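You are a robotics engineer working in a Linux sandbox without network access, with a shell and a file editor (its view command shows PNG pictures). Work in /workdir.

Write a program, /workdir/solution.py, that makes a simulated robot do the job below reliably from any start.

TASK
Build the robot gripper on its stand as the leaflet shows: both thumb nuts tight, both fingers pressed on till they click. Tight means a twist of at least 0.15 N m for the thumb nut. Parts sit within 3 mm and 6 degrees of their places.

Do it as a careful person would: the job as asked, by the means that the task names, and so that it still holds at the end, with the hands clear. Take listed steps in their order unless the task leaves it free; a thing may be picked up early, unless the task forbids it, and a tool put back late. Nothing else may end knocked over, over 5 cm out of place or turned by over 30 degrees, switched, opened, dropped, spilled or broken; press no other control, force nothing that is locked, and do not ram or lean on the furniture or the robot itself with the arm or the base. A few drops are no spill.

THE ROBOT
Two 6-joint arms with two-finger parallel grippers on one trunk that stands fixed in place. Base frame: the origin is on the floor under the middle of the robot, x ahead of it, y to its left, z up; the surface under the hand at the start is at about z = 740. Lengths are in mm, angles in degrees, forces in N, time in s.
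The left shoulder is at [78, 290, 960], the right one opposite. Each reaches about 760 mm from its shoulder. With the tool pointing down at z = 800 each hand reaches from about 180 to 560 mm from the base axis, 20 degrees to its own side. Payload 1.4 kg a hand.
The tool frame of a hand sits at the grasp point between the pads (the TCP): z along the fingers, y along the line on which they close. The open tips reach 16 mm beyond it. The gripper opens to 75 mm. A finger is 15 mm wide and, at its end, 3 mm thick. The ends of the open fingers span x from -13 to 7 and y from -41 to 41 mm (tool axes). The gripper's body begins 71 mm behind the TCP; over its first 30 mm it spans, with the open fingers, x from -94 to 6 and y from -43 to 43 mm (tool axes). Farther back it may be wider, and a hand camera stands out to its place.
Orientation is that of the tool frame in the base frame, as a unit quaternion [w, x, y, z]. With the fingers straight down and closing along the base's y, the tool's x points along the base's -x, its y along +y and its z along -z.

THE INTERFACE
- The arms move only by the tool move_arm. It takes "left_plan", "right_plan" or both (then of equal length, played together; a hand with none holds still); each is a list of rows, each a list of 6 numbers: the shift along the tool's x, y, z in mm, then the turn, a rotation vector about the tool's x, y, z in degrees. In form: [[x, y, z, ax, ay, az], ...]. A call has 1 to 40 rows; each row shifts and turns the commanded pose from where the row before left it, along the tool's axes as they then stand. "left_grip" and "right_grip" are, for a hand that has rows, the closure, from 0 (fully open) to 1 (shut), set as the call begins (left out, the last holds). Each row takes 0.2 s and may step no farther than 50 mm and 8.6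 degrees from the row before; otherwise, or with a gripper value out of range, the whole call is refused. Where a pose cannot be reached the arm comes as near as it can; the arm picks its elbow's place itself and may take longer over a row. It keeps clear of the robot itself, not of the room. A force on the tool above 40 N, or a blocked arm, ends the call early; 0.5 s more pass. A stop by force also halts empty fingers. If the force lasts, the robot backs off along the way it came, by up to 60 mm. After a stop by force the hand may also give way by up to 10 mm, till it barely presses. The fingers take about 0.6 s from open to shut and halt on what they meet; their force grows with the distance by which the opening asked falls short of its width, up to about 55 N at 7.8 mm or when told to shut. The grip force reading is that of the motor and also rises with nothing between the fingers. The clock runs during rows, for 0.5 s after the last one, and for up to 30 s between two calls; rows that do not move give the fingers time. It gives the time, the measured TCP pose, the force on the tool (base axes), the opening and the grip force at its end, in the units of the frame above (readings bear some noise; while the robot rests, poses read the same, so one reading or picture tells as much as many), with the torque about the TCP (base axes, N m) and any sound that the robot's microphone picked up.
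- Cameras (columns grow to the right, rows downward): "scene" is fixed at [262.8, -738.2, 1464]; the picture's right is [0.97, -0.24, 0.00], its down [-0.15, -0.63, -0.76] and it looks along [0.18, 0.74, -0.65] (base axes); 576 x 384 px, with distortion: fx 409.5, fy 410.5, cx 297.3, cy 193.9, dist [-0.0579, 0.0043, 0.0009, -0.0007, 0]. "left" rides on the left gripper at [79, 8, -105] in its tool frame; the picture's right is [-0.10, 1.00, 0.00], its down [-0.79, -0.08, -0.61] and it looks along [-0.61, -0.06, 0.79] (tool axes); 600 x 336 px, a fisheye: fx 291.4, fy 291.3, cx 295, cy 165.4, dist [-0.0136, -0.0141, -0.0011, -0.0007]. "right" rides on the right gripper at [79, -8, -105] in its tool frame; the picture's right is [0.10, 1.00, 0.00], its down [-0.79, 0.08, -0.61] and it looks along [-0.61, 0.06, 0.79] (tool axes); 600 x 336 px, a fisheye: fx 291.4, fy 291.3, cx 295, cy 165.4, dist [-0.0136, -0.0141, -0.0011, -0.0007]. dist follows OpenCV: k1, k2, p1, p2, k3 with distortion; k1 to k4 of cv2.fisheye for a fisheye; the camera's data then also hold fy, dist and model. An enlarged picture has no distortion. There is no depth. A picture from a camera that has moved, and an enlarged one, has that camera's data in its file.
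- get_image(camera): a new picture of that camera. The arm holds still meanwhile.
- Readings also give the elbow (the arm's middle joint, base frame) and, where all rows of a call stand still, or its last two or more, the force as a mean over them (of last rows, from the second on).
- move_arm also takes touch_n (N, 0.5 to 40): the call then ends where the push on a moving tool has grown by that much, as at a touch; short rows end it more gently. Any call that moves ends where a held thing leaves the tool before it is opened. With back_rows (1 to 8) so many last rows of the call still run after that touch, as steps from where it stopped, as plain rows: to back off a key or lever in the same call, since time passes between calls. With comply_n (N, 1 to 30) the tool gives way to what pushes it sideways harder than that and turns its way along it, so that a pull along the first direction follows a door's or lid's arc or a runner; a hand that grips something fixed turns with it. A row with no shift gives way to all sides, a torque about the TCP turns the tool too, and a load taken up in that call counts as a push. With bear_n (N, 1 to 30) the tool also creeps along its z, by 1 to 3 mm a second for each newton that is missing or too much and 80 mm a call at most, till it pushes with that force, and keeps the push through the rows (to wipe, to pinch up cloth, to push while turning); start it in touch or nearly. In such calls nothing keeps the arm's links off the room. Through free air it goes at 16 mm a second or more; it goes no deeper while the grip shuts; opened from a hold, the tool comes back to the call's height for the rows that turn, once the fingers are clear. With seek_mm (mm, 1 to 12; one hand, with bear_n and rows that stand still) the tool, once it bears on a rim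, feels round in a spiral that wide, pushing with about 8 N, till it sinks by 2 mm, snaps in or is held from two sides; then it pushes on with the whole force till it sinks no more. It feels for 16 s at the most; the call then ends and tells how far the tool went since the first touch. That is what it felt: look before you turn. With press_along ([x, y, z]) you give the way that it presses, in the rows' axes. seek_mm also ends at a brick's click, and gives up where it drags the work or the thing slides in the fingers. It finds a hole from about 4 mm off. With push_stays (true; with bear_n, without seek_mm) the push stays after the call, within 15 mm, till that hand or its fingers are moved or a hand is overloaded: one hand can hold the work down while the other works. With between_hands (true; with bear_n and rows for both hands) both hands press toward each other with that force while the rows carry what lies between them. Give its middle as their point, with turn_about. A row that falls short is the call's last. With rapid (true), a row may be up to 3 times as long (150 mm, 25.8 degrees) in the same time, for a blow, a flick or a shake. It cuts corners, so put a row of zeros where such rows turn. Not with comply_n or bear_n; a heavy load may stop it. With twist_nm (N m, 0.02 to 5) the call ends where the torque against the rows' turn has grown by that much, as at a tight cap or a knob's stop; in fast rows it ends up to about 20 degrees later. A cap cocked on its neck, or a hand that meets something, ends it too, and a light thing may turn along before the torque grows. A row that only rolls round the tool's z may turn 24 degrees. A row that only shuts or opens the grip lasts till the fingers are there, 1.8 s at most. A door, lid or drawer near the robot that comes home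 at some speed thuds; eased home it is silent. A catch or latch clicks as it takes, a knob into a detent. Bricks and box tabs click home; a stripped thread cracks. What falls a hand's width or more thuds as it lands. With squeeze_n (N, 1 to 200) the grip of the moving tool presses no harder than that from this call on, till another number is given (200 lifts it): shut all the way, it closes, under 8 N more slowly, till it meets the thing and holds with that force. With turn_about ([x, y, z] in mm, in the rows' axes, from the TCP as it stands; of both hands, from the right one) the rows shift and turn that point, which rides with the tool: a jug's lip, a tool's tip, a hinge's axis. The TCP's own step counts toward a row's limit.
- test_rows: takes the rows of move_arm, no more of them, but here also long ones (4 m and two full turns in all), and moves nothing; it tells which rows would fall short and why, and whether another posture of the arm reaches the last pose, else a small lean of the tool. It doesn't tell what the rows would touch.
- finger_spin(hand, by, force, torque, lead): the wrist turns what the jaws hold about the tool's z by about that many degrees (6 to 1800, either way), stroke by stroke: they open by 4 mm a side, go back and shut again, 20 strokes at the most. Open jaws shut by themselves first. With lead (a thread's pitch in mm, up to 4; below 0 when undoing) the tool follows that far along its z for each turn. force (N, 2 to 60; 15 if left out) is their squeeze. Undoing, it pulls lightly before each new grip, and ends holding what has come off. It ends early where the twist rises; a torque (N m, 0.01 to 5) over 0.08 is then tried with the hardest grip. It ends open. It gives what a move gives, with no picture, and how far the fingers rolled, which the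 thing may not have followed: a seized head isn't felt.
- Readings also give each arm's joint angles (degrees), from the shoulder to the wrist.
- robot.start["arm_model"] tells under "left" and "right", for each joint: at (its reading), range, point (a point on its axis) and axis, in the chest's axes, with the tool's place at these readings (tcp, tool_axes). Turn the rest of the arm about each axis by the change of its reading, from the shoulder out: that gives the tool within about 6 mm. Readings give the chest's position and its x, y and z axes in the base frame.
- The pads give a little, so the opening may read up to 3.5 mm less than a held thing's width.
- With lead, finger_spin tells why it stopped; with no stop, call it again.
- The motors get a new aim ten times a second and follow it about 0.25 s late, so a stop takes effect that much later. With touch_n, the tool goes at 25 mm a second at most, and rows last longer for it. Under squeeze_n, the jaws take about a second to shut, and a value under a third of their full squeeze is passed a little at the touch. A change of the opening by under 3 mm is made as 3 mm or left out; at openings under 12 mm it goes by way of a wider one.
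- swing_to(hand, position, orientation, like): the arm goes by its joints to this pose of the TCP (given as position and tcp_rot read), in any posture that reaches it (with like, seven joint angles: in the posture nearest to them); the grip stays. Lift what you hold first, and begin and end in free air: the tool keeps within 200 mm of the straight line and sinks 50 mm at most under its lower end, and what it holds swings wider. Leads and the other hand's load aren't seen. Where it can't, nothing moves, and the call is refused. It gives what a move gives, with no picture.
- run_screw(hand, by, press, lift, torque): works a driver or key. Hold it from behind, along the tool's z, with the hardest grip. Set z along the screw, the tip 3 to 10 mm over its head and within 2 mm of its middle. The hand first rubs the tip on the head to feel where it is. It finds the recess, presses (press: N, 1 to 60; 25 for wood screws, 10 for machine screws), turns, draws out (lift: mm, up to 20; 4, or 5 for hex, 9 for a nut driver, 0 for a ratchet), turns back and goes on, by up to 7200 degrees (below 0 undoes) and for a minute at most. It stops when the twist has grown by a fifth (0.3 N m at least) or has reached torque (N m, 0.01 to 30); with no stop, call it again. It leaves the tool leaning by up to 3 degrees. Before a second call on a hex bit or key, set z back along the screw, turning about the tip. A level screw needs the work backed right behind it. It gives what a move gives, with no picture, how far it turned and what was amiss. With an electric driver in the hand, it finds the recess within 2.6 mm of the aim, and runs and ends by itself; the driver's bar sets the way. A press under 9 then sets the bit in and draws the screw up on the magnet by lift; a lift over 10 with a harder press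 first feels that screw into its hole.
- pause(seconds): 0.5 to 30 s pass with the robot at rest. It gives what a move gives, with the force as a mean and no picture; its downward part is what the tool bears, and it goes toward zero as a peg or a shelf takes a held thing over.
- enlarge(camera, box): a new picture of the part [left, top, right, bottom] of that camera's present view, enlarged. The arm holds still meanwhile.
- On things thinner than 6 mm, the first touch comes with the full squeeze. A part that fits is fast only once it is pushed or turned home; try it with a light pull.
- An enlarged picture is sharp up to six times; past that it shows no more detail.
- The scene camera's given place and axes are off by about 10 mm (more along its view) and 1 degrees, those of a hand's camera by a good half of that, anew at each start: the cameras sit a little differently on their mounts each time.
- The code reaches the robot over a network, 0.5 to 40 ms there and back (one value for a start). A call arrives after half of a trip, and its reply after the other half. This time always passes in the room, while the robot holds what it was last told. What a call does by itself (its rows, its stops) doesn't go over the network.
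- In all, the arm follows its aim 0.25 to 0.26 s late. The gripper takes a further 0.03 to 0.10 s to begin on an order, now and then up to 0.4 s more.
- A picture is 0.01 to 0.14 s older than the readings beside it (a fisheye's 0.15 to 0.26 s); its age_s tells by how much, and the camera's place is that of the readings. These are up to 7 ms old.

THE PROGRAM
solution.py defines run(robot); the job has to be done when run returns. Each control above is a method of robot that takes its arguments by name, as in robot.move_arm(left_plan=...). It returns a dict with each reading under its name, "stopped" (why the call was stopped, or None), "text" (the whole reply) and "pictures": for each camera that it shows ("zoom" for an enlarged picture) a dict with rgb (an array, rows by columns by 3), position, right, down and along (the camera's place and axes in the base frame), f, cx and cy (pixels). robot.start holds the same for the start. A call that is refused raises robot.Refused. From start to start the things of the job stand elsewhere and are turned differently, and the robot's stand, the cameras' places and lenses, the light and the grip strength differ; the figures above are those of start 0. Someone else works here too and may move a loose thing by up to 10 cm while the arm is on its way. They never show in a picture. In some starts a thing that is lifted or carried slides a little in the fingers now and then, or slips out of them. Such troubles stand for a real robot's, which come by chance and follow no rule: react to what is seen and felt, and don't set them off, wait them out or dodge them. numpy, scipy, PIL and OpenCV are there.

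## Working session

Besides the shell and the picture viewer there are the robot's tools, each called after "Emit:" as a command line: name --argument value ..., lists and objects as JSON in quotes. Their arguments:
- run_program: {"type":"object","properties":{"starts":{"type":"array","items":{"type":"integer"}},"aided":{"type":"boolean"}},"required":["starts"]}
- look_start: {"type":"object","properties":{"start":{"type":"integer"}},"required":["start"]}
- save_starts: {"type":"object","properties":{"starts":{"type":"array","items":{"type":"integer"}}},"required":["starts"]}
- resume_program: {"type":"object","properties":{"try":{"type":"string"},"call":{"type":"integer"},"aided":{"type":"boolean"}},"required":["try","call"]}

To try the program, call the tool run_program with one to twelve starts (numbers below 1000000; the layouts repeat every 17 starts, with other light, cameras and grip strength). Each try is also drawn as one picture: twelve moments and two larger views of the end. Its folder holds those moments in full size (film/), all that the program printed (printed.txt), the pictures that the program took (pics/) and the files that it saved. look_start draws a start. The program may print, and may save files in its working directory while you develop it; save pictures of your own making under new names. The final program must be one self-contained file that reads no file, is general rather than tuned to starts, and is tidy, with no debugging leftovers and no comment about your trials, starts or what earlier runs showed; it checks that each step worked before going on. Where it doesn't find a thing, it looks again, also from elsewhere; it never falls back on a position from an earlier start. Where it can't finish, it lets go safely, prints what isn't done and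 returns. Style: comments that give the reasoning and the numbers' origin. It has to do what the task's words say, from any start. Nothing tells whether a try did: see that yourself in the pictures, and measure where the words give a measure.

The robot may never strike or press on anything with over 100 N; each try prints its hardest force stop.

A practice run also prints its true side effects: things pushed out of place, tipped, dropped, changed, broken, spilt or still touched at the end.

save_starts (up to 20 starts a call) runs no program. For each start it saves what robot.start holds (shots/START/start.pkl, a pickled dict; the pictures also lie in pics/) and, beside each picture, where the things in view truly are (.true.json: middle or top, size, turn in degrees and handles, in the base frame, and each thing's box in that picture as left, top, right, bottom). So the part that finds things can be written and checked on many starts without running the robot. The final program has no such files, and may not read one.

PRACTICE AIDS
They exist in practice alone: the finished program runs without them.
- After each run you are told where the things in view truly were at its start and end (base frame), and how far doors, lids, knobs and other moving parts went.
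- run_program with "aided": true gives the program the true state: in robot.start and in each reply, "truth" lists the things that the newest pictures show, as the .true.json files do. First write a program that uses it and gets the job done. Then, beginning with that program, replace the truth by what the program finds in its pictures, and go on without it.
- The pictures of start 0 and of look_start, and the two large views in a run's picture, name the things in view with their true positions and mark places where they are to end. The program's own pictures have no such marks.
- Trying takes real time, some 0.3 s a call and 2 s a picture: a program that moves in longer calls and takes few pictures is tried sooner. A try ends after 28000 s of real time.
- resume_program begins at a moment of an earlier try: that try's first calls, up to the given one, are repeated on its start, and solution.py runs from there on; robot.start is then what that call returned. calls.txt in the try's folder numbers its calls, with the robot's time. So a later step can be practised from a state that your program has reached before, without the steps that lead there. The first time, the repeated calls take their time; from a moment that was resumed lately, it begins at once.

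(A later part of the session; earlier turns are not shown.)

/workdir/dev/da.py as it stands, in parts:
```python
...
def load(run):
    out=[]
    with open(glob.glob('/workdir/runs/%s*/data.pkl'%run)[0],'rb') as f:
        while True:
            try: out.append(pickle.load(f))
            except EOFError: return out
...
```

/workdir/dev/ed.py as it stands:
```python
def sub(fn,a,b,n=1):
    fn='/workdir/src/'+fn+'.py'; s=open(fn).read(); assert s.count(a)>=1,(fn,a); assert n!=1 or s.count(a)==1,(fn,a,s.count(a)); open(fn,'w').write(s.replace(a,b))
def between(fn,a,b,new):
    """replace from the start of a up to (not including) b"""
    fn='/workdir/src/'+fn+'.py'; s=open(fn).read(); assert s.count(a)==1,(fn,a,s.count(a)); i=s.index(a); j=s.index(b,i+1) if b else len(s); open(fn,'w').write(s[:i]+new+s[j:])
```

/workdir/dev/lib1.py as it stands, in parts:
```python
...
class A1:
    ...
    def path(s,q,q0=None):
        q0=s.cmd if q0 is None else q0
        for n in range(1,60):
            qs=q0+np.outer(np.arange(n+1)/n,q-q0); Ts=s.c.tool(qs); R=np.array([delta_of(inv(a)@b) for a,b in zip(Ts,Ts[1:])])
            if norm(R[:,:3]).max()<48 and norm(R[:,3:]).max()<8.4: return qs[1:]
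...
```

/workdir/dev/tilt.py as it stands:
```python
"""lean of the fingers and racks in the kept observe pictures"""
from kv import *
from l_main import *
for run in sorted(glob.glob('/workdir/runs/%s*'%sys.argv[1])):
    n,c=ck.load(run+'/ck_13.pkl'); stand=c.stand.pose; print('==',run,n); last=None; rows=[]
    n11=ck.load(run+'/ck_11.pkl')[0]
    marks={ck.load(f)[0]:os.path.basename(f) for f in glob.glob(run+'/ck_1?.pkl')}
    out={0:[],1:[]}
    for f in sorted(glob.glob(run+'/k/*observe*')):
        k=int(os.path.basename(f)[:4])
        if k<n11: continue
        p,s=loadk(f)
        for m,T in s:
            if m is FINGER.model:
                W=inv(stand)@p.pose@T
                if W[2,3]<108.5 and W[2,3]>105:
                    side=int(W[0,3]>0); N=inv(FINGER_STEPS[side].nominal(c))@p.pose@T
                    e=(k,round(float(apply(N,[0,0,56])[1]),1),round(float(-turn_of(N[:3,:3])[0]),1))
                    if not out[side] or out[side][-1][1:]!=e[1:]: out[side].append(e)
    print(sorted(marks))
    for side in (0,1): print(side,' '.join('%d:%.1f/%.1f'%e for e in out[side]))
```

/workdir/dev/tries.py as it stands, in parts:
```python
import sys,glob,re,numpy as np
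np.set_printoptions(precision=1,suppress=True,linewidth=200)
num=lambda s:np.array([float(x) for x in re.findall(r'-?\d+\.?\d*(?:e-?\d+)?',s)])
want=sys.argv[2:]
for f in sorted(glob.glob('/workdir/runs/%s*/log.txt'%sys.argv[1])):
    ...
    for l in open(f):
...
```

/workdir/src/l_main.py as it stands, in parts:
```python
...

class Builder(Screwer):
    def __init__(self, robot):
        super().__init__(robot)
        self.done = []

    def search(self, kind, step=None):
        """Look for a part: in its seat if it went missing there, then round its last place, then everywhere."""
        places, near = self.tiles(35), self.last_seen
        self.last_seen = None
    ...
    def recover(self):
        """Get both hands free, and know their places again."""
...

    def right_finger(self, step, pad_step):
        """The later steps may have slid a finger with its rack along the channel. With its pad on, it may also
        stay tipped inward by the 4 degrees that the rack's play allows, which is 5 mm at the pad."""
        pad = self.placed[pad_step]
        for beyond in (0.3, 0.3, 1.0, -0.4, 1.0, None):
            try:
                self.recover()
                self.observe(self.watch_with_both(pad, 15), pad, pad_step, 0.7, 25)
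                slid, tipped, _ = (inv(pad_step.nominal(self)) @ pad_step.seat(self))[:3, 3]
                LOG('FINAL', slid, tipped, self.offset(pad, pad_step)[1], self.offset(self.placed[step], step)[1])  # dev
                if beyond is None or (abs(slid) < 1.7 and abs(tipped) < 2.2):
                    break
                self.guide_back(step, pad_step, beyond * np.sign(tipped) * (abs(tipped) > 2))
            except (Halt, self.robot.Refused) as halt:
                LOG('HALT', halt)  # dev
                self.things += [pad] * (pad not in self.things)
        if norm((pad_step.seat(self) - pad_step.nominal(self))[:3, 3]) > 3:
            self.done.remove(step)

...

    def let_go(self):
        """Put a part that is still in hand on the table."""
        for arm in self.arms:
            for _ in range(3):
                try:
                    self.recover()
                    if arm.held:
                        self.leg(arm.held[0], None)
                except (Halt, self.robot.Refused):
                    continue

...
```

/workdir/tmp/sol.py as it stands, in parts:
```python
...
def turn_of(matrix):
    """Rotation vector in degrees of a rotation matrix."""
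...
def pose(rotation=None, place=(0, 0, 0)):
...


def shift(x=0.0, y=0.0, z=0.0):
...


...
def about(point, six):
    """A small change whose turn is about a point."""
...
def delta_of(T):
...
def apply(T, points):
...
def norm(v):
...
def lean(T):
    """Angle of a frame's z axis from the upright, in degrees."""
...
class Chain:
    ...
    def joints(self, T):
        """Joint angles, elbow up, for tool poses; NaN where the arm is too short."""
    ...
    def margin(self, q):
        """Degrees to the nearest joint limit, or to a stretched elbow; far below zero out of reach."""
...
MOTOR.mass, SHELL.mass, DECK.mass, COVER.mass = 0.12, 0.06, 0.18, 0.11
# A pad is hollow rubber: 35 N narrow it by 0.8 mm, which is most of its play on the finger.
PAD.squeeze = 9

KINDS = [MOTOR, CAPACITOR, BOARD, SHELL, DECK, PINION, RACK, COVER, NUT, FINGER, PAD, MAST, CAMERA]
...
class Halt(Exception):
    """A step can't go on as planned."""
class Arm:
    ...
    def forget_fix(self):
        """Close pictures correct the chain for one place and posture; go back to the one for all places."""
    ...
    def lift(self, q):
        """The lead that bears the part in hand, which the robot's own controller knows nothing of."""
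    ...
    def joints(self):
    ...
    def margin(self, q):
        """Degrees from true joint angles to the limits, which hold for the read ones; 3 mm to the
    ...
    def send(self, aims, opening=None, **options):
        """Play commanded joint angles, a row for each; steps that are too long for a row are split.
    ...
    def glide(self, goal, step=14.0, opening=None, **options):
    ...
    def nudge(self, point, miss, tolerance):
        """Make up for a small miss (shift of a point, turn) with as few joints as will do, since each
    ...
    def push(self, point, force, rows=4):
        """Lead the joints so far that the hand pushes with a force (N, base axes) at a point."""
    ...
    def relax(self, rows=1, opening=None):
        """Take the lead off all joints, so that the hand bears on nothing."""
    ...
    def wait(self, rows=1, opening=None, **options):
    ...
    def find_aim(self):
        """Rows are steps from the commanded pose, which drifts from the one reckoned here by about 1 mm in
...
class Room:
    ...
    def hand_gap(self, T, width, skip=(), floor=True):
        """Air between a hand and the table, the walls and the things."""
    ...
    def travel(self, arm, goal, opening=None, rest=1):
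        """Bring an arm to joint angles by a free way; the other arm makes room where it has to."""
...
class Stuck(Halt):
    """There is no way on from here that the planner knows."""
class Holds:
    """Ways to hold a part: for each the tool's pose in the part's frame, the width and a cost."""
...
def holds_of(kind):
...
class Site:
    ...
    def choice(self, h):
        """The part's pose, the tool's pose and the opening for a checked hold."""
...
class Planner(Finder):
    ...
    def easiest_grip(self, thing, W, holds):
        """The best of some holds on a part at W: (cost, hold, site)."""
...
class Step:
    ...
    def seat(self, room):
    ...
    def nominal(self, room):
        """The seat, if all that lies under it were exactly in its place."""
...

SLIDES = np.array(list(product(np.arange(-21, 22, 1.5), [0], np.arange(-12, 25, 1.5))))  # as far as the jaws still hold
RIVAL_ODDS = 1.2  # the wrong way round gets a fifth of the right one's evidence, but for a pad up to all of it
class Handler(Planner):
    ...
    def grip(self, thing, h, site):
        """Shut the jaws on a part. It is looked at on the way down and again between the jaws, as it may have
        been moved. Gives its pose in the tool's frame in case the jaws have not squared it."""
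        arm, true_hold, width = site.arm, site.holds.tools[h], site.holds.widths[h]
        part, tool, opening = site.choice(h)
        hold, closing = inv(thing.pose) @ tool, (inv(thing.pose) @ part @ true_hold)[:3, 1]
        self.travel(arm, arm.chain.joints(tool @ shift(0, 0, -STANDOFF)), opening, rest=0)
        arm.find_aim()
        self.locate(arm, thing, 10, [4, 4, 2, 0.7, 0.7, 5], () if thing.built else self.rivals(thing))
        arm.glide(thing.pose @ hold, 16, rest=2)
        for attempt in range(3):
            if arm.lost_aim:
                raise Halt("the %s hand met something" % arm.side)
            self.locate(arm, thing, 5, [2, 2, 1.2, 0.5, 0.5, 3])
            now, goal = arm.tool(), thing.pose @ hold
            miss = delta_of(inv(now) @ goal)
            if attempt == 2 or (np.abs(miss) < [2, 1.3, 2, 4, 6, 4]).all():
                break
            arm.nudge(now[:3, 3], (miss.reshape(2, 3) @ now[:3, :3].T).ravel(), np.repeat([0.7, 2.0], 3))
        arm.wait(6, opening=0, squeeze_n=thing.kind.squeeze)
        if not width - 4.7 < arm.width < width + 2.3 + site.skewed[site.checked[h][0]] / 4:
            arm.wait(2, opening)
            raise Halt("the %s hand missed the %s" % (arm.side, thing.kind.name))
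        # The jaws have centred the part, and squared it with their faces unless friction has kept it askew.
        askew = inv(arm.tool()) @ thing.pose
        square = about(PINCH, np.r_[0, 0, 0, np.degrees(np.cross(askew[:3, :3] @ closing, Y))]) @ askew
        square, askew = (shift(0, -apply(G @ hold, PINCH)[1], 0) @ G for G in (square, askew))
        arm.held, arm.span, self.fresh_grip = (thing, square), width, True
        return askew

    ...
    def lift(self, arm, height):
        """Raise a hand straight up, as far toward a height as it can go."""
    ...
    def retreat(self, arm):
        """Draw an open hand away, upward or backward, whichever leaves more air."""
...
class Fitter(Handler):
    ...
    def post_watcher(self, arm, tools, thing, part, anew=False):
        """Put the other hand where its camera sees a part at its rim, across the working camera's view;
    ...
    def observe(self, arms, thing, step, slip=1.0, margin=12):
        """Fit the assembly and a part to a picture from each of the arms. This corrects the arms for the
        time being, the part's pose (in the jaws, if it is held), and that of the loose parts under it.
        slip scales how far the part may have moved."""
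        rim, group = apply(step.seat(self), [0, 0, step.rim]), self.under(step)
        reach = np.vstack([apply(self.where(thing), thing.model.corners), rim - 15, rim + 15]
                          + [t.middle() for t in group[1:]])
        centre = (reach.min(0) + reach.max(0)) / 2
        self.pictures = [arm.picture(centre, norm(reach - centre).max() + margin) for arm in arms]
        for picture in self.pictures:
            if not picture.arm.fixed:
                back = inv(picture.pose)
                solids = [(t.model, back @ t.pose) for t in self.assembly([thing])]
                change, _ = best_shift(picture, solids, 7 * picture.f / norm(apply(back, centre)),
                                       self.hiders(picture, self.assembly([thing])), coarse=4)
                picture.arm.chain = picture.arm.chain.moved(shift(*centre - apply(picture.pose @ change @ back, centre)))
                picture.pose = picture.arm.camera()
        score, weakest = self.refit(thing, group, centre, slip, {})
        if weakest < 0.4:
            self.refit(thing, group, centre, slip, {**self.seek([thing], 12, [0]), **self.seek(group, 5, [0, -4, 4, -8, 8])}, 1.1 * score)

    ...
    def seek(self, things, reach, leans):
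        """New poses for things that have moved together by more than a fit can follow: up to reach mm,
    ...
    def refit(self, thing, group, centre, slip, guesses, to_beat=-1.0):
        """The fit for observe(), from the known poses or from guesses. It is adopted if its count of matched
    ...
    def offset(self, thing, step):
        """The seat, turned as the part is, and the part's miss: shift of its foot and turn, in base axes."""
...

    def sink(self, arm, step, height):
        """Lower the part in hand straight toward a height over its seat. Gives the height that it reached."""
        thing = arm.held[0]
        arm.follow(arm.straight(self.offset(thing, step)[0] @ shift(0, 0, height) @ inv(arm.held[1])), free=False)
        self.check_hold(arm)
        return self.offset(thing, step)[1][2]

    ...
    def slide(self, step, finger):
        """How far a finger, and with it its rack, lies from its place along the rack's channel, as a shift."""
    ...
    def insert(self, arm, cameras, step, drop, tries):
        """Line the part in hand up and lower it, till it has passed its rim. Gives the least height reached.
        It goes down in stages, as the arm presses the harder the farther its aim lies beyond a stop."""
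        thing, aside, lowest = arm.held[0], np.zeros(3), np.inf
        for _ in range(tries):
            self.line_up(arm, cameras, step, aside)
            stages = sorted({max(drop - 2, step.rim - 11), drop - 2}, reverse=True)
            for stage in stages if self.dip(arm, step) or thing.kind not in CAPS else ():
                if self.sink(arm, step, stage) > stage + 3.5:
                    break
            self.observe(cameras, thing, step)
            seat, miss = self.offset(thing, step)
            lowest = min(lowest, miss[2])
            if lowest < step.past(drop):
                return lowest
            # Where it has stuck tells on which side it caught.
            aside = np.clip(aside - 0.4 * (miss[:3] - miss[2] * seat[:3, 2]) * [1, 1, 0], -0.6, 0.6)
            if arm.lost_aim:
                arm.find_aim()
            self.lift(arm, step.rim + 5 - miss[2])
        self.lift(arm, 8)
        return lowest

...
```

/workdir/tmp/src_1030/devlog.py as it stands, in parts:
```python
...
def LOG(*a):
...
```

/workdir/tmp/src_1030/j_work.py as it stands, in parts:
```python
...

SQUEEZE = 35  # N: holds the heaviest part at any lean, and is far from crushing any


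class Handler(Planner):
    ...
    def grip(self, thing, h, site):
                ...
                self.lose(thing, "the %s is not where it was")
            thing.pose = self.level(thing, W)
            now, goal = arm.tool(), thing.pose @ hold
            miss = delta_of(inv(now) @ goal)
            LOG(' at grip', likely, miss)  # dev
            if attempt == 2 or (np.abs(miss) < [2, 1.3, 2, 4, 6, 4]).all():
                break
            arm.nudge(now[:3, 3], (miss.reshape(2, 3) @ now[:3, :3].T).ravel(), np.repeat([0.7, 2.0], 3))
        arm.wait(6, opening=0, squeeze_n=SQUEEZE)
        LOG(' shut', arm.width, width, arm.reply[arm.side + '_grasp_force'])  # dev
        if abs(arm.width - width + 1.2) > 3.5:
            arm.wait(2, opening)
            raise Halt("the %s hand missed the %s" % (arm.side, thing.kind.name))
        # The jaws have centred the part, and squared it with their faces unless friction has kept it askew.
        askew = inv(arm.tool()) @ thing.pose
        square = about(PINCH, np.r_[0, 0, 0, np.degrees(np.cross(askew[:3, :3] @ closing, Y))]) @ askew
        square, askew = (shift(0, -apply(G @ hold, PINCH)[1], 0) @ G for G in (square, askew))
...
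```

```bash
cd /workdir/dev; python tilt.py 045 | cut -c1-260 | head -40; cat wrap.py ck.py
```

```text
== /workdir/runs/045_start104 774
[534, 650, 719, 774, 842, 1092, 1135, 1221]
0 714:-0.3/0.1 714:-1.2/0.1 719:-1.4/0.1 719:-1.0/0.1 732:-0.9/0.2 791:3.5/4.1 812:4.1/3.9 816:4.8/3.8 816:5.0/4.2 816:4.8/4.2 824:6.0/4.1 824:5.0/4.1 831:5.3/4.0 831:4.8/4.0 837:3.9/4.1 837:5.2/4.1 842:3.9/3.9 842:4.9/3.8 855:4.8/3.9 1226:4.1/4.2 1226:4.2/3.9
1 747:-0.0/-0.1 752:-0.3/0.1 752:-0.1/-0.0 756:-1.1/-0.0 760:-0.8/0.1 760:-1.1/0.1 764:-0.6/-0.0 764:-1.1/0.0 769:-1.2/-0.0 769:-0.9/0.0 774:-0.1/0.2 774:-0.8/0.3 791:-3.8/-3.1 855:-0.5/-0.7 859:-1.0/0.0 859:-1.1/-0.0 869:-0.9/0.1 879:-1.3/0.2 879:-0.8/0.2 882
== /workdir/runs/045_start105 924
[713, 801, 869, 924, 1001, 1221, 1258, 1294]
0 843:-2.1/-0.5 843:-1.2/-0.6 848:-0.7/-0.2 848:-1.5/-0.2 852:-0.6/0.3 852:-0.1/0.3 856:-0.8/0.4 856:-0.0/0.4 860:-0.1/0.5 860:0.3/0.5 864:0.1/0.4 864:0.0/0.4 869:-0.6/-0.3 869:-1.0/-0.4 898:-0.6/0.2 937:-0.4/0.2 941:-0.1/0.1 941:-0.6/0.4 957:-0.5/0.2 957:1.9/
1 919:2.3/1.1 919:2.2/1.1 924:0.5/0.1 924:0.4/0.1 937:-0.2/-0.7 1014:0.8/-0.0 1018:-0.2/-0.2 1018:0.7/0.1 1021:0.1/-0.2 1026:0.6/-0.3 1026:0.1/-0.3 1029:0.1/-0.1 1039:0.2/-0.1 1042:3.5/2.2 1042:3.2/2.2 1045:3.3/2.3 1045:3.2/2.3 1050:4.5/3.7 1050:4.7/3.7 1058:4
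== /workdir/runs/045_start108 793
[576, 663, 717, 793, 1062, 1134, 1170, 1241]
0 712:-2.0/-0.4 717:2.5/4.2 717:4.2/4.1 763:-0.1/-0.1 807:5.8/3.9 829:5.0/4.1 833:4.9/4.3 833:4.5/4.1 837:5.1/4.3 837:5.4/4.2 840:4.8/4.5 840:5.0/4.5 843:4.9/4.3 851:4.3/4.1 851:4.6/4.1 854:4.8/4.5 854:4.6/4.5 857:4.4/4.3 865:3.6/4.2 865:4.2/4.2 872:4.1/4.2 87
1 775:-1.7/-0.0 780:-0.3/-0.0 780:-1.2/0.1 784:-0.7/-0.1 784:-1.1/-0.1 788:-0.5/-0.0 793:-0.2/0.2 793:-0.4/0.3 807:0.1/0.5 1094:-0.4/0.2 1098:0.1/0.4 1098:-1.0/0.2 1105:-0.8/0.4 1105:-0.1/0.3 1111:1.1/0.4 1111:-0.0/0.3 1115:-0.1/0.3 1115:0.0/0.3 1118:0.1/0.2 1
== /workdir/runs/045_start111 858
[605, 714, 782, 858, 901, 950, 992, 1024]
0 777:-2.1/-0.8 777:-1.4/-0.8 782:3.2/2.8 782:3.0/2.8 815:0.6/0.4 873:-0.7/-0.3 877:0.3/0.0 877:-0.5/0.1 884:-0.8/0.1 884:-0.4/0.2 890:0.7/0.1 890:-0.2/0.2 896:-0.3/0.5 896:-0.4/0.5 901:-0.5/0.6 901:-0.4/0.6 932:-0.2/0.6 1030:-0.6/0.4 1030:-0.8/-0.0 1039:-0.1/
1 845:1.5/0.4 849:-0.1/0.2 849:-0.0/0.2 853:0.2/0.2 858:1.2/0.0 858:-1.7/-0.0 873:-1.2/-0.8 932:-0.7/-0.1 936:-0.2/-0.2 936:-0.5/-0.1 940:-0.2/-0.2 940:-0.1/-0.2 945:0.6/0.1 945:0.2/0.1 950:3.4/2.8 950:3.8/2.8 967:3.7/2.8 1136:3.9/3.1 1136:3.7/3.1 1150:4.3/3.9
== /workdir/runs/045_start112 762
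[574, 667, 706, 762, 872, 1092, 1124, 1158]
0 701:-1.3/-0.6 701:-0.4/-0.6 706:-0.6/0.0 706:0.2/0.0 736:-0.7/-0.5 793:0.2/0.1 797:0.0/0.3 797:0.0/0.2 804:-0.1/0.3 804:-0.6/0.3 811:-0.1/0.3 811:-0.2/0.3 813:0.2/0.3 816:0.5/0.4 816:0.1/0.4 819:0.6/0.4 819:0.1/0.4 831:-1.2/0.4 831:-0.7/0.4 835:2.6/0.7 835:0
1 757:2.2/0.5 757:0.6/0.6 762:-0.3/0.3 762:0.3/0.3 793:0.9/0.6 885:1.0/0.3 889:0.1/0.1 889:0.1/-0.0 900:0.7/0.1 900:0.4/0.1 903:0.5/0.6 903:1.2/0.6 906:0.5/0.2 906:0.4/0.1 912:1.2/0.2 912:0.6/0.2 917:0.6/0.0 917:0.5/0.1 920:0.1/0.2 920:0.5/0.2 929:0.7/0.3 929:
import sys,time,json,traceback; sys.path[:0]=['/workdir/src','/workdir/dev']
from devlog import *
import ck
class Counted:
    """counts the calls and keeps the robot's time for the log"""
    def __init__(s,r,n=0): s.r=r; s.start=r.start; s.Refused=r.Refused; S.n=n; S.f=open('log.txt','w'); s.truth=r.start.get('truth')
    def __getattr__(s,name):
        f=getattr(s.r,name)
        def g(**k):
            S.n+=1
            out=f(**k); S.t=out.get('t',S.t)
            if out.get('truth'): s.truth=out['truth']
            if out.get('stopped'): LOG('STOP',name,out['stopped'])
            extra=[l for l in out.get('text','').split('\n') if not l.startswith(('t:','left_','right_','chest ','stopped:','left joints allow','right joints allow'))]
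            if extra and name!='enlarge': LOG('TEXT',extra)
            return out
        return g
def checkpoint(c,name):
    ck.dump((S.n,c),'ck_%s.pkl'%name,c.robot); LOG('checkpoint',name,'cpu',time.process_time())
"""pickling that keeps the identity of module-level kinds and models"""
import pickle, sys
def table():
    import d_shapes as D
    t={}
    for n,v in vars(D).items():
        if isinstance(v,D.Kind) and n.isupper(): t[n]=v; t.setdefault(n+'.model',v.model)
        elif isinstance(v,D.Model) and n.isupper(): t[n]=v
    G=sys.modules.get('i_grasp')
    for k,st in enumerate(G.STEPS if G else ()): t['step%d'%k]=st
    return t
def dump(obj,fn,robot=None):
    import d_shapes as D
    ids={id(v):k for k,v in reversed(list(table().items()))}
    class P(pickle.Pickler):
        def persistent_id(self,o):
            if robot is not None and o is robot: return 'robot'
            return ids.get(id(o))
    with open(fn,'wb') as f: P(f).dump(obj)
def load(fn,robot=None):
    t=table(); t['robot']=robot
    class U(pickle.Unpickler):
        def persistent_load(self,k): return t[k]
    with open(fn,'rb') as f: return U(f).load()
```

```bash
cd /workdir; cp -r src tmp/src_1440; cat dev/ed.py; grep -n "def about" -A8 src/a_geom.py; grep -n "def best_place" -A32 src/b_fit.py; grep -n "squeeze" src/*.py | cut -c1-170; grep -n "def travel" -A40 src/f_space.py
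```

```text
def sub(fn,a,b,n=1):
    fn='/workdir/src/'+fn+'.py'; s=open(fn).read(); assert s.count(a)>=1,(fn,a); assert n!=1 or s.count(a)==1,(fn,a,s.count(a)); open(fn,'w').write(s.replace(a,b))
def between(fn,a,b,new):
    """replace from the start of a up to (not including) b"""
    fn='/workdir/src/'+fn+'.py'; s=open(fn).read(); assert s.count(a)==1,(fn,a,s.count(a)); i=s.index(a); j=s.index(b,i+1) if b else len(s); open(fn,'w').write(s[:i]+new+s[j:])
62:def about(point, six):
63-    """A small change whose turn is about a point."""
64-    R = turn(six[3:6])
65-    return pose(R, point + six[:3] - R @ point)
66-
67-
68-def delta_of(T):
69-    return np.concatenate([T[:3, 3], turn_of(T)])
70-
194:def best_place(views, solids, reach, coarse=4):
195-    """The shift in space, up to reach mm each way, at which some solids (base frame) match best in all
196-    views, and that match. views: (picture, what may hide the solids in it) each."""
197-    steps = np.linspace(-reach, reach, 37)
198-    grid = np.stack(np.meshgrid(steps, steps, steps), -1).reshape(len(steps), -1, 3)
199-    score = -0.03 * norm(grid) / reach
200-    for picture, others in views:
201-        back = inv(picture.pose)
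202-        far = norm(apply(back, solids[0][1][:3, 3]))
203-        points, total = shift_scores(picture, [(m, back @ W) for m, W in solids], 1.5 * reach * picture.f / far, others, coarse)
204-        if len(points):
205-            cells = (picture.pixels(points.mean(0) + grid @ picture.pose[:3, :3]) - picture.pixels(points.mean(0))) / coarse
206-            score += sample(total, cells + len(total) // 2) / (len(points) + 30) / len(views)
207-    return grid.reshape(-1, 3)[score.argmax()], float(score.max())
208-
209-
210-def best_slide(picture, model, T, slides, others, coarse=6):
211-    """Of some shifts in the camera's frame, the one at which most of a model's edge points meet an edge,
212-    and how many do beyond chance. Unlike a shift of the picture, this holds for a big thing close by."""
213-    points, normals = visible_edges(picture, model, T, others, 9.0)
214-    maps = direction_maps(picture, coarse)
215-    pixels = picture.pixels(apply(T, points) + slides[:, None])
216-    u, v = np.moveaxis(np.clip(pixels / coarse, 0, np.array(maps.shape[:0:-1]) - 1).astype(int), -1, 0)
217-    scores = ((maps[direction_bins(normals, len(maps)), v, u] - 0.15) * picture.holds(pixels)).sum(1)
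218-    return slides[scores.argmax()], float(scores.max())
219-
220-
221-def direction_bins(normals, count):
222-    return np.round(np.arctan2(normals[:, 1], normals[:, 0]) / np.pi * count).astype(int) % count
223-
224-
225-def direction_maps(picture, coarse, count=12):
226-    """For each of count directions, a shrunk map of where the picture has edges that face that way."""
src/d_shapes.py:49:        self.squeeze = 35  # N: holds the heaviest part at any lean, and is far from crushing any
src/d_shapes.py:133:PAD.squeeze = 9
src/j_work.py:76:        arm.wait(6, opening=0, squeeze_n=thing.kind.squeeze)
src/j_work.py:433:            arm.wait(1, squeeze_n=200)
src/k_screw.py:42:        arm.follow(np.vstack([np.tile(path[0], (4, 1)), quick]), 0, free=False, rapid=True, squeeze_n=200 if hard else 22)
215:    def travel(self, arm, goal, opening=None, rest=1):
216-        """Bring an arm to joint angles by a free way; the other arm makes room where it has to."""
217-        if not arm.margin(goal) > 0:
218-            raise Halt("out of the %s arm's reach" % arm.side)
219-        if arm.lost_aim and self.gap(arm, arm.joints()) > 20:
220-            arm.find_aim()
221-        corners = self.route(arm, goal) if self.arms_gap(arm, goal) > 25 else None
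222-        if corners is None and not self.other(arm).held and self.park(self.other(arm)):
223-            corners = self.route(arm, goal)
224-        corners = corners or self.route(arm, goal, tight=True)
225-        if corners is None:
226-            raise Halt("no free way for the %s arm" % arm.side)
227-        if not arm.follow(arm.paced(corners), opening, rest):
228-            raise Halt("the %s arm met something on its way" % arm.side)
229-
230-    def park(self, arm):
231-        """Draw an arm back to its own side, high over the table."""
232-        goal = np.array([-12.0, 0.0, 85.0, 75.0, 90.0, 0.0])
233-        corners = self.route(arm, goal) or self.route(arm, goal, tight=True)
234-        return corners is not None and arm.follow(arm.paced(corners), rest=0)
```

```bash
cd /workdir/dev; cat > /tmp/e1.py <<'EOF'
from ed import *
sub('d_shapes','''        self.squeeze = 35  # N: holds the heaviest part at any lean, and is far from crushing any
''','')
sub('d_shapes','''# A pad is hollow rubber: 35 N narrow it by 0.8 mm, which is most of its play on the finger.
PAD.squeeze = 9
''','')
sub('j_work','squeeze_n=thing.kind.squeeze','squeeze_n=SQUEEZE')
sub('j_work','''SLIDES = np.array''','''SQUEEZE = 35  # N: holds the heaviest part at any lean, and is far from crushing any
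SLIDES = np.array''')
sub('j_work','''    def sink(self, arm, step, height):''','''    def wriggle(self, arm, step):
        """Rubber sticks on a bevel under a straight push, and slides once it is rubbed. So keep the push up and
        roll the hand to and fro, but only till the part has passed its rim. Tells whether it has."""
        aim, passed = arm.aim, False
        for roll in np.outer([6, -6, 8, -8, 5, -5], np.eye(6)[5]):
            if not passed and arm.margin(arm.joints() + 1.3 * roll) > 0:
                if not arm.send([aim + roll] * 2):
                    return False
                passed = self.offset(arm.held[0], step)[1][2] < step.rim - 2.8
                LOG('  wriggle', roll[5], self.offset(arm.held[0], step)[1][2])  # dev
        return arm.send([aim] * 2) and passed

    def sink(self, arm, step, height):''')
sub('j_work','''            for stage in stages if self.dip(arm, step) or thing.kind not in CAPS else ():''',
'''            for stage in stages if self.dip(arm, step) or thing.kind not in CAPS or self.wriggle(arm, step) else ():''')
sub('j_work','''            if arm.lost_aim:
                arm.find_aim()
            self.lift(arm, step.rim + 5 - miss[2])''','''            arm.find_aim()
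            self.lift(arm, step.rim + 5 - miss[2])''')
sub('j_work','''        score, weakest = self.refit(thing, group, centre, slip, {})
''','''        guesses = self.seek(group + [thing], 5, [2, 0, -2, -4]) if group and thing.built else {}
        score, weakest = self.refit(thing, group, centre, slip, guesses)
''')
sub('j_work','''            if attempt == 2 or (np.abs(miss) < [2, 1.3, 2, 4, 6, 4]).all():
                break
''','''            if miss[2] > 7:
                raise Halt("the %s hand has landed on something" % arm.side)
            if attempt == 2 or (np.abs(miss) < [2, 1.3, 2, 4, 6, 4]).all():
                break
''')
EOF
PYTHONPATH=. python /tmp/e1.py; cd ..; grep -h "at grip" runs/04[0-5]*/log.txt | sed -E 's/.*at grip \[ *//; s/\]//' | awk '{print $3}' | sort -n | tail -30 | tr '\n' ' '; python dev/tries.py 045 | tail -20
```

```text
4.24 5.76 7.71 18.79 19.22 19.47 19.57 19.57 19.6 19.64 19.66 19.69 19.73 19.75 19.76 19.85 19.87 20.04 20.04 20.06 20.12 20.14 20.17 20.17 20.29 20.37 20.43 20.48 21.41 21.82 045_start104 motor -1 | capacitor -0 | driver boa -0 | shell 1 | deck 1 | pinion -0 | rack 0 -0 | cover 10 | thumb nut 0 0 | finger 0 1 | finger pad 6 22 22 22 21 22 21 23 22 21 21 2 | mast -0 | camera 9 9 9 1
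045_start105 motor -0 | capacitor 2 | driver boa 1 | shell 0 | deck -0 | pinion -0 | rack 0 0 0 | cover 7 | thumb nut 0 0 | finger 1 1 | finger pad 21 0 22 21 22 23 22 22 23 21 3 | mast 1 | camera -0
045_start108 motor -0 | capacitor 4 -0 | driver boa -0 | shell 1 | deck 1 | pinion -0 | rack 0 0 0 | cover 9 | thumb nut 0 0 | finger -0 1 | finger pad 22 22 22 22 23 22 22 22 23 22 22 7 22 8 | mast -0 | camera 1
045_start111 motor 9 -0 | capacitor 1 | driver boa -0 | shell 0 | deck 0 | pinion 0 | rack -0 0 | cover 6 | thumb nut 4 5 5 -0 0 | finger 13 1 0 | finger pad 2 3 | mast -0 | camera 0
045_start112 motor -1 | capacitor -2 | driver boa -0 | shell 1 | deck 1 | pinion 0 | rack 0 0 | cover 3 | thumb nut 0 -0 | finger 1 1 | finger pad 22 23 7 21 22 22 22 22 21 21 22 22 22 11 | mast 0 | camera 1
```

```bash
cd /workdir; for f in runs/04[0-5]*/log.txt; do awk -v f=$f '/FINAL/{fin=1} /at grip/{s=$0; sub(/.*at grip \[ */,"",s); split(s,a," "); if(a[3]+0>4) print f, fin+0, $0}' $f; done | cut -c1-120 | awk '$2==0' | head; sed -n 1,91p src/k_screw.py
```

```text
runs/044_start102/log.txt 0  588  687.6  at grip [ 4.34 -6.12  5.76  1.14  0.04 -1.08]
runs/045_start105/log.txt 0  139  227.5  at grip [-0.19  9.26  7.71 -1.59  0.4  -0.04]
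runs/045_start108/log.txt 0  687  960.0  at grip [ 0.18  0.03  4.12  0.26 -0.28 -0.08]
runs/045_start111/log.txt 0  955 1266.4  at grip [ 3.83 -3.49  4.24 -0.02 -0.14 -0.53]
from j_work import *


# ----------------------------------------------------------------------------------------------
# Running a thumb nut down. Most studs lie beyond the reach of an upright hand, so the hand leans
# and swings round the stud, stroke by stroke.
# ----------------------------------------------------------------------------------------------

NUT_OPENING = 35.0  # leaves 6 mm on each side of the head for the swing back
SWING_STEP = 6.0  # degrees
PITCH = 1.0  # mm a turn
TWIST = 0.3  # N m: the task asks for 0.15, and the joints' friction blurs the reading by about 0.1


class Screwer(Fitter):
    def best_swing(self, thing, seat):
        """The arm, and the tool's poses in the nut's frame, of the longest clockwise swing that is free."""
        tried, best = [], (0.0, None, None)
        for arm, slant in product(self.arms, range(-45, 46, 5)):
            R = rot_y(180 + slant)
            holds = poses(spin(2, -np.arange(0, 720, SWING_STEP)), (0, 0, 0)) @ pose(R, 14 * Z - R @ PINCH)
            margins = [arm.margin(arm.chain.joints(shift(0, 0, up) @ seat @ holds)) for up in (-6, 0, 25)]
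            tried.append((arm, holds, np.min(margins, 0) > 5, 1 - abs(slant) / 150))
        for arm, holds, usable, worth in sorted(tried, key=lambda t: -t[3] * len(longest_run(t[2]))):
            run = longest_run(usable)
            if len(run) * worth <= best[0]:
                break
            tools = shift(0, 0, -6) @ seat @ holds[run]
            run = run[longest_run([self.hand_gap(T, NUT_OPENING, [thing]) > 2.5
                                   and self.link_gap(arm, arm.chain.joints(T)) > 8 for T in tools])]
            best = max(best, (len(run) * worth, arm, holds[run]), key=lambda b: b[0])
        if best[0] < 8:
            raise Stuck("no hand can turn the thumb nut")
        LOG('swing', best[1].side, SWING_STEP * (len(best[2]) - 1), 180 - lean(best[2][0]))  # dev
        return best[1:]

    def stroke(self, arm, tools, hard):
        """Grip at the first of some tool poses, swing through them, and let go. The end of a hard stroke
        is slow, as the robot feels a twist only then; tells whether that twist came to TWIST."""
        path, tight = arm.chain.joints(tools), False
        quick = path[-8 if hard else -1::-3][::-1]
        arm.follow(np.vstack([np.tile(path[0], (4, 1)), quick]), 0, free=False, rapid=True, squeeze_n=200 if hard else 22)
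        if hard and arm.relax():
            arm.follow(path[-7:], rest=0, free=False, twist_nm=TWIST)
            tight = "torque" in (arm.reply["stopped"] or "")
        LOG('  stroke', hard, tight, arm.width, arm.moment[2], arm.read[5])  # dev
        arm.relax(opening=NUT_OPENING)
        if arm.lost_aim:
            arm.find_aim()
        return tight

    def tighten(self, step):
        """Run a nut down with a light grip, watching its height. Then turn it with the hardest grip until
        the robot has twice felt the twist. The jaws slip at about 0.5 N m, which does the thread no harm."""
        thing, seat = self.placed[step], step.seat(self)
        thing.pose = seat @ shift(0, 0, self.offset(thing, step)[1][2])
        arm, holds = self.best_swing(thing, seat)
        cameras = [arm] + self.post_watcher(arm, seat @ holds[::3], thing, thing.pose)
        self.travel(arm, arm.chain.joints(shift(0, 0, 25) @ seat @ holds[0]), NUT_OPENING, rest=0)
        descent = PITCH * SWING_STEP * (len(holds) - 1) / 360
        felt, expected = 0, np.inf
        for _ in range(9):
            arm.find_aim()
            self.observe(cameras, thing, step, 0.4)
            height = self.offset(thing, step)[1][2] + step.thread
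            LOG(' nut at', height, expected)  # dev
            hard = height < 1.0 or height > expected + 0.6 or felt > 0
            for _ in range(int(max(2.2 if hard else min(height - 0.2, 2.2), 1.01 * descent) / descent)):
                thing.pose = seat @ shift(0, 0, max(height, 0) - step.thread)
                self.swing_back(arm, thing.pose @ holds)
                felt = felt + 1 if self.stroke(arm, thing.pose @ holds, hard) else 0
                expected = height = height - descent * (felt == 0)
                if felt >= 2 and height < 2:
                    thing.pose = seat @ shift(0, 0, -step.thread)
                    return self.retreat(arm)
        self.retreat(arm)
        raise Stuck("a thumb nut won't get tight")

    def swing_back(self, arm, tools):
        """Bring the open hand to the first of the poses of a swing, by way of those in between."""
        now = norm((tools[:, :3, :3] - arm.tool()[:3, :3]).reshape(-1, 9)).argmin()
        if now > 3:
            arm.follow(arm.chain.joints(tools[:now - 2:3][::-1]), free=False, rapid=True)
        else:
            arm.glide(tools[0], 9)


def longest_run(flags):
    """The indices of the longest stretch of true flags."""
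    edges = np.flatnonzero(np.diff(np.r_[0, flags, 0])).reshape(-1, 2)
    return np.arange(*max(edges, key=lambda e: e[1] - e[0], default=(0, 0)))
```

```bash
cd /workdir/dev; cat > /tmp/e2.py <<'EOF'
from ed import *
sub('j_work','if miss[2] > 7:','if miss[2] > 10:')
between('l_main','    def right_finger(self','    def let_go(self)','''    def pad_miss(self, cameras, step):
        """Look how far a pad's middle is off its place, with its finger and its rack: along the channel, and inward."""
        slid = shift(*self.slide(step.on, self.placed[step.on]))
        for lower in (step.on.on, step.on, step):
            self.placed[lower].pose = slid @ lower.nominal(self)
        self.observe(cameras, self.placed[step], step, 0.7, 25)
        miss = apply(inv(step.nominal(self)) @ step.seat(self), PAD.model.middle)[:2]
        LOG('FINAL', miss, delta_of(inv(step.on.on.nominal(self)) @ self.placed[step.on.on].pose), self.offset(self.placed[step], step)[1])  # dev
        return miss

    def flank_pad(self, step):
        """Bring a hand's open jaws to both sides of a pad, across the channel. Gives the cameras, that hand's
        first, and the hold."""
        pad = self.placed[step]
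        across = Holds([hold for hold in holds_of(PAD).found if abs(hold[0][1, 1]) > 0.9])
        _, h, site = self.easiest_grip(pad, step.nominal(self), across)
        if not site:
            raise Stuck("no hand gets at the finger pad")
        arm, tool = site.arm, site.choice(h)[1]
        cameras = [arm] + self.post_watcher(arm, [tool, tool @ shift(0, 0, -STANDOFF)], pad, shift(0, 0, -15) @ pad.pose)
        arm.forget_fix()
        self.travel(arm, arm.chain.joints(tool @ shift(0, 0, -STANDOFF)), PAD_OPENING, rest=0)
        arm.find_aim()
        self.pad_miss(cameras, step)
        arm.glide(tool, 16, rest=2)
        return cameras, inv(step.nominal(self)) @ tool

    def shut_at(self, arm, goal):
        """Shut the jaws with their tips within half a millimetre of where a tool pose has them."""
        for _ in range(3):
            now = apply(arm.tool(), PINCH)
            miss = np.r_[apply(goal, PINCH) - now, turn_of(goal[:3, :3] @ arm.tool()[:3, :3].T)]
            if norm(miss[:3] / [0.5, 0.5, 2]) < 1 or not arm.nudge(now, miss, np.array([0.4, 0.4, 1.5, 2, 2, 2])):
                break
        arm.wait(4, opening=0, squeeze_n=SQUEEZE)

    def final_check(self):
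        pass

''')
sub('l_main','class Builder(Screwer):','PAD_OPENING = 52.0  # clears a pad that is 6 mm off its place by 8 mm\n\n\nclass Builder(Screwer):')
EOF
PYTHONPATH=. python /tmp/e2.py
cat > exps.py <<'EOF'
from wrap import *
from l_main import *
def lean_in(c,arm,step,kind,amount):
    N=step.nominal(c); inward=N[:3,1]; tips=apply(arm.tool(),PINCH); foot=c.placed[step.on.on].pose[:3,3]*[0,0,1]+tips*[1,1,0]+8*Z
    if kind=='push': arm.push(foot,amount*inward,2)
    if kind=='nudge':
        arm.nudge(tips,np.r_[amount*inward,0,0,0],np.array([.4,.4,1.5,3,3,3]))
    if kind=='twist': arm.glide(about(tips,np.r_[0,0,0,amount*N[:3,0]])@arm.tool(),3,free=False)
    arm.relax(2)
def right(c,cfg):
    import traceback
    for side in cfg['sides']:
        step=PAD_STEPS[side]; c.recover()
        cameras,hold=c.flank_pad(step); arm=cameras[0]
        LOG('HOLD',arm.side,180-lean(arm.tool()),arm.read,len(cameras))
        miss=c.pad_miss(cameras,step)
        for n,(kind,d0,amount) in enumerate(cfg['plan']):
            N=step.nominal(c)
            if miss[1]<3:
                c.shut_at(arm,N@shift(miss[0],2.5,0)@hold); lean_in(c,arm,step,'push',-1.2); arm.wait(3,PAD_OPENING)
                miss=c.pad_miss(cameras,step)
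            if n%3==2: arm.find_aim()
            before=miss
            c.shut_at(arm,N@shift(miss[0],d0,0)@hold)
            t0=delta_of(inv(N)@arm.tool()@inv(hold)@shift(*PAD.model.middle))
            lean_in(c,arm,step,kind,amount)
            t1=delta_of(inv(N)@arm.tool()@inv(hold)@shift(*PAD.model.middle))
            held=c.pad_miss(cameras,step); rack=delta_of(inv(step.on.on.nominal(c))@c.placed[step.on.on].pose)
            arm.wait(3,PAD_OPENING); arm.wait(10)
            miss=c.pad_miss(cameras,step)
            LOG('TRIAL',side,kind,d0,amount,'before',before.round(1),'hand',t0[[0,1,3]].round(1),t1[[0,1,3]].round(1),'held',held.round(1),rack[[1,3]].round(1),'after',miss.round(1),arm.width)
        c.retreat(arm)
EOF
echo '{"resume":"/workdir/runs/045_start112/ck_17.pkl","until":17,"exp":"right","sides":[1,0],"plan":[["push",-1.5,1.2],["nudge",-1.5,4.5],["twist",1.5,3.5],["push",-1.5,2.0],["nudge",-2.5,6],["twist",1.5,5],["push",-0.5,1.2],["push",-2.5,1.2],["twist",2.5,5]]}' > cfg.json; grep "checkpoint 17 " ../runs/045_start112/log.txt; cd ..; python -c "
import sys; sys.path[:0]=['src','dev']
import exps"
```

```text
1158 1464.2 checkpoint 17 cpu 180.11
```

Emit:
resume_program --try "045_start112" --call 1158

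```text
start 112: the program ran to its end; ended at 1464 s after 0 calls; force stops 0; side effects: none; picture: runs/047_start112/film.png
truly, at the start (base frame, mm): gear motor middle [358.0, -232.0, 769.0], turned -120.0 degrees; driver board middle [549.0, 171.0, 764.0], turned -87.0 degrees; capacitor middle [326.0, 110.0, 755.0], turned -106.0 degrees; gripper shell middle [542.0, 272.0, 763.0], turned 34.0 degrees; guide deck middle [321.0, 278.0, 748.0], turned 111.0 degrees; brass pinion middle [282.0, 39.0, 750.0], turned -92.0 degrees; slotted cover middle [519.0, -314.0, 761.0], turned -73.0 degrees; toothed rack middle [416.0, 99.0, 757.0], turned -89.0 degrees; finger pad middle [350.0, -371.0, 753.0], turned 30.0 degrees; toothed rack middle [557.0, -59.0, 757.0], turned 98.0 degrees; finger pad middle [554.0, -453.0, 753.0], turned -90.0 degrees; camera mast middle [551.0, 120.0, 776.0], turned -87.0 degrees; wrist camera middle [272.0, -429.0, 752.0], turned 126.0 degrees; thumb nut middle [414.0, -339.0, 749.0], turned -4.0 degrees; gripper finger middle [251.0, -350.0, 748.0], turned 13.0 degrees; thumb nut middle [297.0, -153.0, 749.0], turned -134.0 degrees
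truly, at the end (base frame, mm): gripper shell middle [465.0, -46.0, 799.0], turned -90.0 degrees; guide deck middle [465.0, -45.0, 830.0], turned 90.0 degrees; brass pinion middle [464.0, -45.0, 838.0], turned 135.0 degrees; slotted cover middle [464.0, -45.0, 841.0], turned 90.0 degrees; toothed rack middle [447.0, -28.0, 845.0], turned -91.0 degrees; finger pad middle [467.0, -23.0, 906.0], turned 90.0 degrees; toothed rack middle [482.0, -62.0, 845.0], turned 90.0 degrees; finger pad middle [459.0, -67.0, 905.0], turned -90.0 degrees; camera mast middle [407.0, -45.0, 802.0], turned 0.0 degrees; wrist camera middle [407.0, -46.0, 835.0], turned -90.0 degrees; thumb nut middle [465.0, -106.0, 853.0], turned -129.0 degrees; gripper finger middle [470.0, -67.0, 882.0], turned 90.0 degrees; thumb nut middle [465.0, 16.0, 853.0], turned 179.0 degrees; gripper finger middle [457.0, -24.0, 882.0], turned -91.0 degrees; board holder middle [547.0, 146.0, 749.0], turned -89.0 degrees; cover rest middle [520.0, -314.0, 749.0], turned -73.0 degrees
done 17
```

```bash
cd /workdir; cat runs/047_start112/log.txt | tail -20
```

```text
1158    0.0 Traceback (most recent call last):
  File "/workdir/dev/devrun.py", line 31, in run
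    import exps; return getattr(exps,cfg['exp'])(c,cfg)
                        ~~~~~~~~~~~~~~~~~~~~~~~~^^^^^^^
  File "/workdir/dev/exps.py", line 14, in right
    cameras,hold=c.flank_pad(step); arm=cameras[0]
                 ~~~~~~~~~~~^^^^^^
  File "/workdir/src/l_main.py", line 166, in flank_pad
    raise Stuck("no hand gets at the finger pad")
i_grasp.Stuck: no hand gets at the finger pad

1158    0.0 checkpoint fail cpu 2.11
```

```bash
cd /workdir/dev; cat > /tmp/e3.py <<'EOF'
from ed import *
sub('l_main','''    def pad_miss(self, cameras, step):
        """Look how far a pad's middle is off its place, with its finger and its rack: along the channel, and inward."""
        slid = shift(*self.slide(step.on, self.placed[step.on]))
        for lower in (step.on.on, step.on, step):
            self.placed[lower].pose = slid @ lower.nominal(self)
''','''    def map_upright(self, step):
        """Put a pad, its finger and its rack on the map as upright, wherever they are along the channel."""
        slid = shift(*self.slide(step.on, self.placed[step.on]))
        for lower in (step.on.on, step.on, step):
            self.placed[lower].pose = slid @ lower.nominal(self)

    def pad_miss(self, cameras, step):
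        """Look how far a pad's middle is off its place, with its finger and its rack: along the channel, and inward."""
        self.map_upright(step)
''')
sub('l_main','''        pad = self.placed[step]
        across =''','''        self.map_upright(step)
        pad = self.placed[step]
        across =''')
sub('l_main','self.easiest_grip(pad, step.nominal(self), across)','self.easiest_grip(pad, pad.pose, across)')
sub('l_main','return cameras, inv(step.nominal(self)) @ tool','return cameras, inv(site.choice(h)[0]) @ tool')
EOF
PYTHONPATH=. python /tmp/e3.py; cat > righttest.py <<'EOF'
from wrap import *
from l_main import *
import glob
for run in sorted(glob.glob('/workdir/runs/045*')):
    n,c=ck.load(run+'/ck_17.pkl'); c.__class__=Builder
    for step in PAD_STEPS:
        c.map_upright(step); pad=c.placed[step]
        across = Holds([hold for hold in holds_of(PAD).found if abs(hold[0][1, 1]) > 0.9])
        cost,h,site=c.easiest_grip(pad,pad.pose,across)
        part,tool,op=site.choice(h)
        print(run[-3:],round(cost,2),site.arm.side,round(180-lean(tool)),delta_of(inv(pad.pose)@part).round(0),apply(inv(pad.pose)@tool,PINCH).round(1),site.arm.chain.joints(tool).round(0),round(c.hand_gap(tool,52,[pad]),1))
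EOF
python righttest.py
```

```text
104 2.8 left 30 [ 0. -0.  0.  0.  0.  0.] [ 0. -0. 16.] [ 23.  38.  71.  59.  62. -64.] 16.9
104 3.28 right 40 [0. 0. 0. 0. 0. 0.] [-0. -0. 16.] [ 32.  46.  61.  50.  56. -51.] 17.1
105 2.95 right 30 [  0.   0.   0.   0.   0. 180.] [ 0.  0. 16.] [ 29.  41.  65.  59.  64. -57.] 16.9
105 2.73 right 30 [ 0.  0.  0.  0.  0. -0.] [ 0. -0. 16.] [ 24.  37.  73.  59.  62. -62.] 16.9
108 2.51 left 20 [ 0.  0.  0.  0.  0. -0.] [-0. -0. 16.] [ 22.  31.  79.  63.  72. -66.] 16.8
108 2.67 left 20 [ 0.  0.  0.  0.  0. -0.] [-0.  0. 16.] [ 28.  35.  73.  63.  72. -61.] 16.8
111 2.73 left 30 [ 0.  0.  0.  0.  0. -0.] [ 0.  0. 16.] [ 24.  35.  75.  58.  62. -62.] 16.9
111 3.12 right 40 [-0. -0.  0.  0.  0. -0.] [-0. -0. 16.] [ 32.  46.  61.  50.  57. -50.] 17.1
112 2.73 left 30 [ 0. -0.  0.  0.  0. -0.] [ 0. -0. 16.] [ 35.  46.  57.  60.  65. -51.] 16.9
112 2.8 right 30 [ 0.  0.  0.  0.  0. -0.] [-0. -0. 16.] [ 25.  38.  70.  59.  63. -62.] 16.9
```

```bash
cd /workdir/dev; cat > /tmp/e4.py <<'EOF'
from ed import *
sub('l_main','''        arm, tool = site.arm, site.choice(h)[1]
        cameras =''','''        arm, tool = site.arm, site.choice(h)[1]
        hold = inv(pad.pose) @ tool
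        cameras =''')
sub('l_main','return cameras, inv(site.choice(h)[0]) @ tool','return cameras, hold')
EOF
PYTHONPATH=. python /tmp/e4.py
```

```text
(no output)
```

Emit:
resume_program --try "045_start112" --call 1158

```text
start 112: the program ran to its end; ended at 1893 s after 342 calls; force stops 0; side effects: none; picture: runs/048_start112/film.png
truly, at the start (base frame, mm): gear motor middle [358.0, -232.0, 769.0], turned -120.0 degrees; driver board middle [549.0, 171.0, 764.0], turned -87.0 degrees; capacitor middle [326.0, 110.0, 755.0], turned -106.0 degrees; gripper shell middle [542.0, 272.0, 763.0], turned 34.0 degrees; guide deck middle [321.0, 278.0, 748.0], turned 111.0 degrees; brass pinion middle [282.0, 39.0, 750.0], turned -92.0 degrees; slotted cover middle [519.0, -314.0, 761.0], turned -73.0 degrees; toothed rack middle [416.0, 99.0, 757.0], turned -89.0 degrees; finger pad middle [350.0, -371.0, 753.0], turned 30.0 degrees; toothed rack middle [557.0, -59.0, 757.0], turned 98.0 degrees; finger pad middle [554.0, -453.0, 753.0], turned -90.0 degrees; camera mast middle [551.0, 120.0, 776.0], turned -87.0 degrees; wrist camera middle [272.0, -429.0, 752.0], turned 126.0 degrees; thumb nut middle [414.0, -339.0, 749.0], turned -4.0 degrees; gripper finger middle [251.0, -350.0, 748.0], turned 13.0 degrees; thumb nut middle [297.0, -153.0, 749.0], turned -134.0 degrees
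truly, at the end (base frame, mm): gripper shell middle [465.0, -46.0, 799.0], turned -90.0 degrees; guide deck middle [465.0, -45.0, 830.0], turned 90.0 degrees; brass pinion middle [465.0, -45.0, 838.0], turned 135.0 degrees; slotted cover middle [464.0, -45.0, 841.0], turned 90.0 degrees; toothed rack middle [448.0, -30.0, 845.0], turned -90.0 degrees; finger pad middle [466.0, -25.0, 906.0], turned 90.0 degrees; toothed rack middle [482.0, -62.0, 845.0], turned 91.0 degrees; finger pad middle [464.0, -67.0, 906.0], turned -88.0 degrees; camera mast middle [407.0, -45.0, 802.0], turned 0.0 degrees; wrist camera middle [407.0, -46.0, 835.0], turned -90.0 degrees; thumb nut middle [465.0, -106.0, 853.0], turned -128.0 degrees; gripper finger middle [472.0, -67.0, 882.0], turned 92.0 degrees; thumb nut middle [465.0, 16.0, 853.0], turned 179.0 degrees; gripper finger middle [457.0, -25.0, 882.0], turned -90.0 degrees; board holder middle [547.0, 146.0, 749.0], turned -89.0 degrees; gripper leaflet middle [753.0, -38.0, 873.0], turned -87.0 degrees
```

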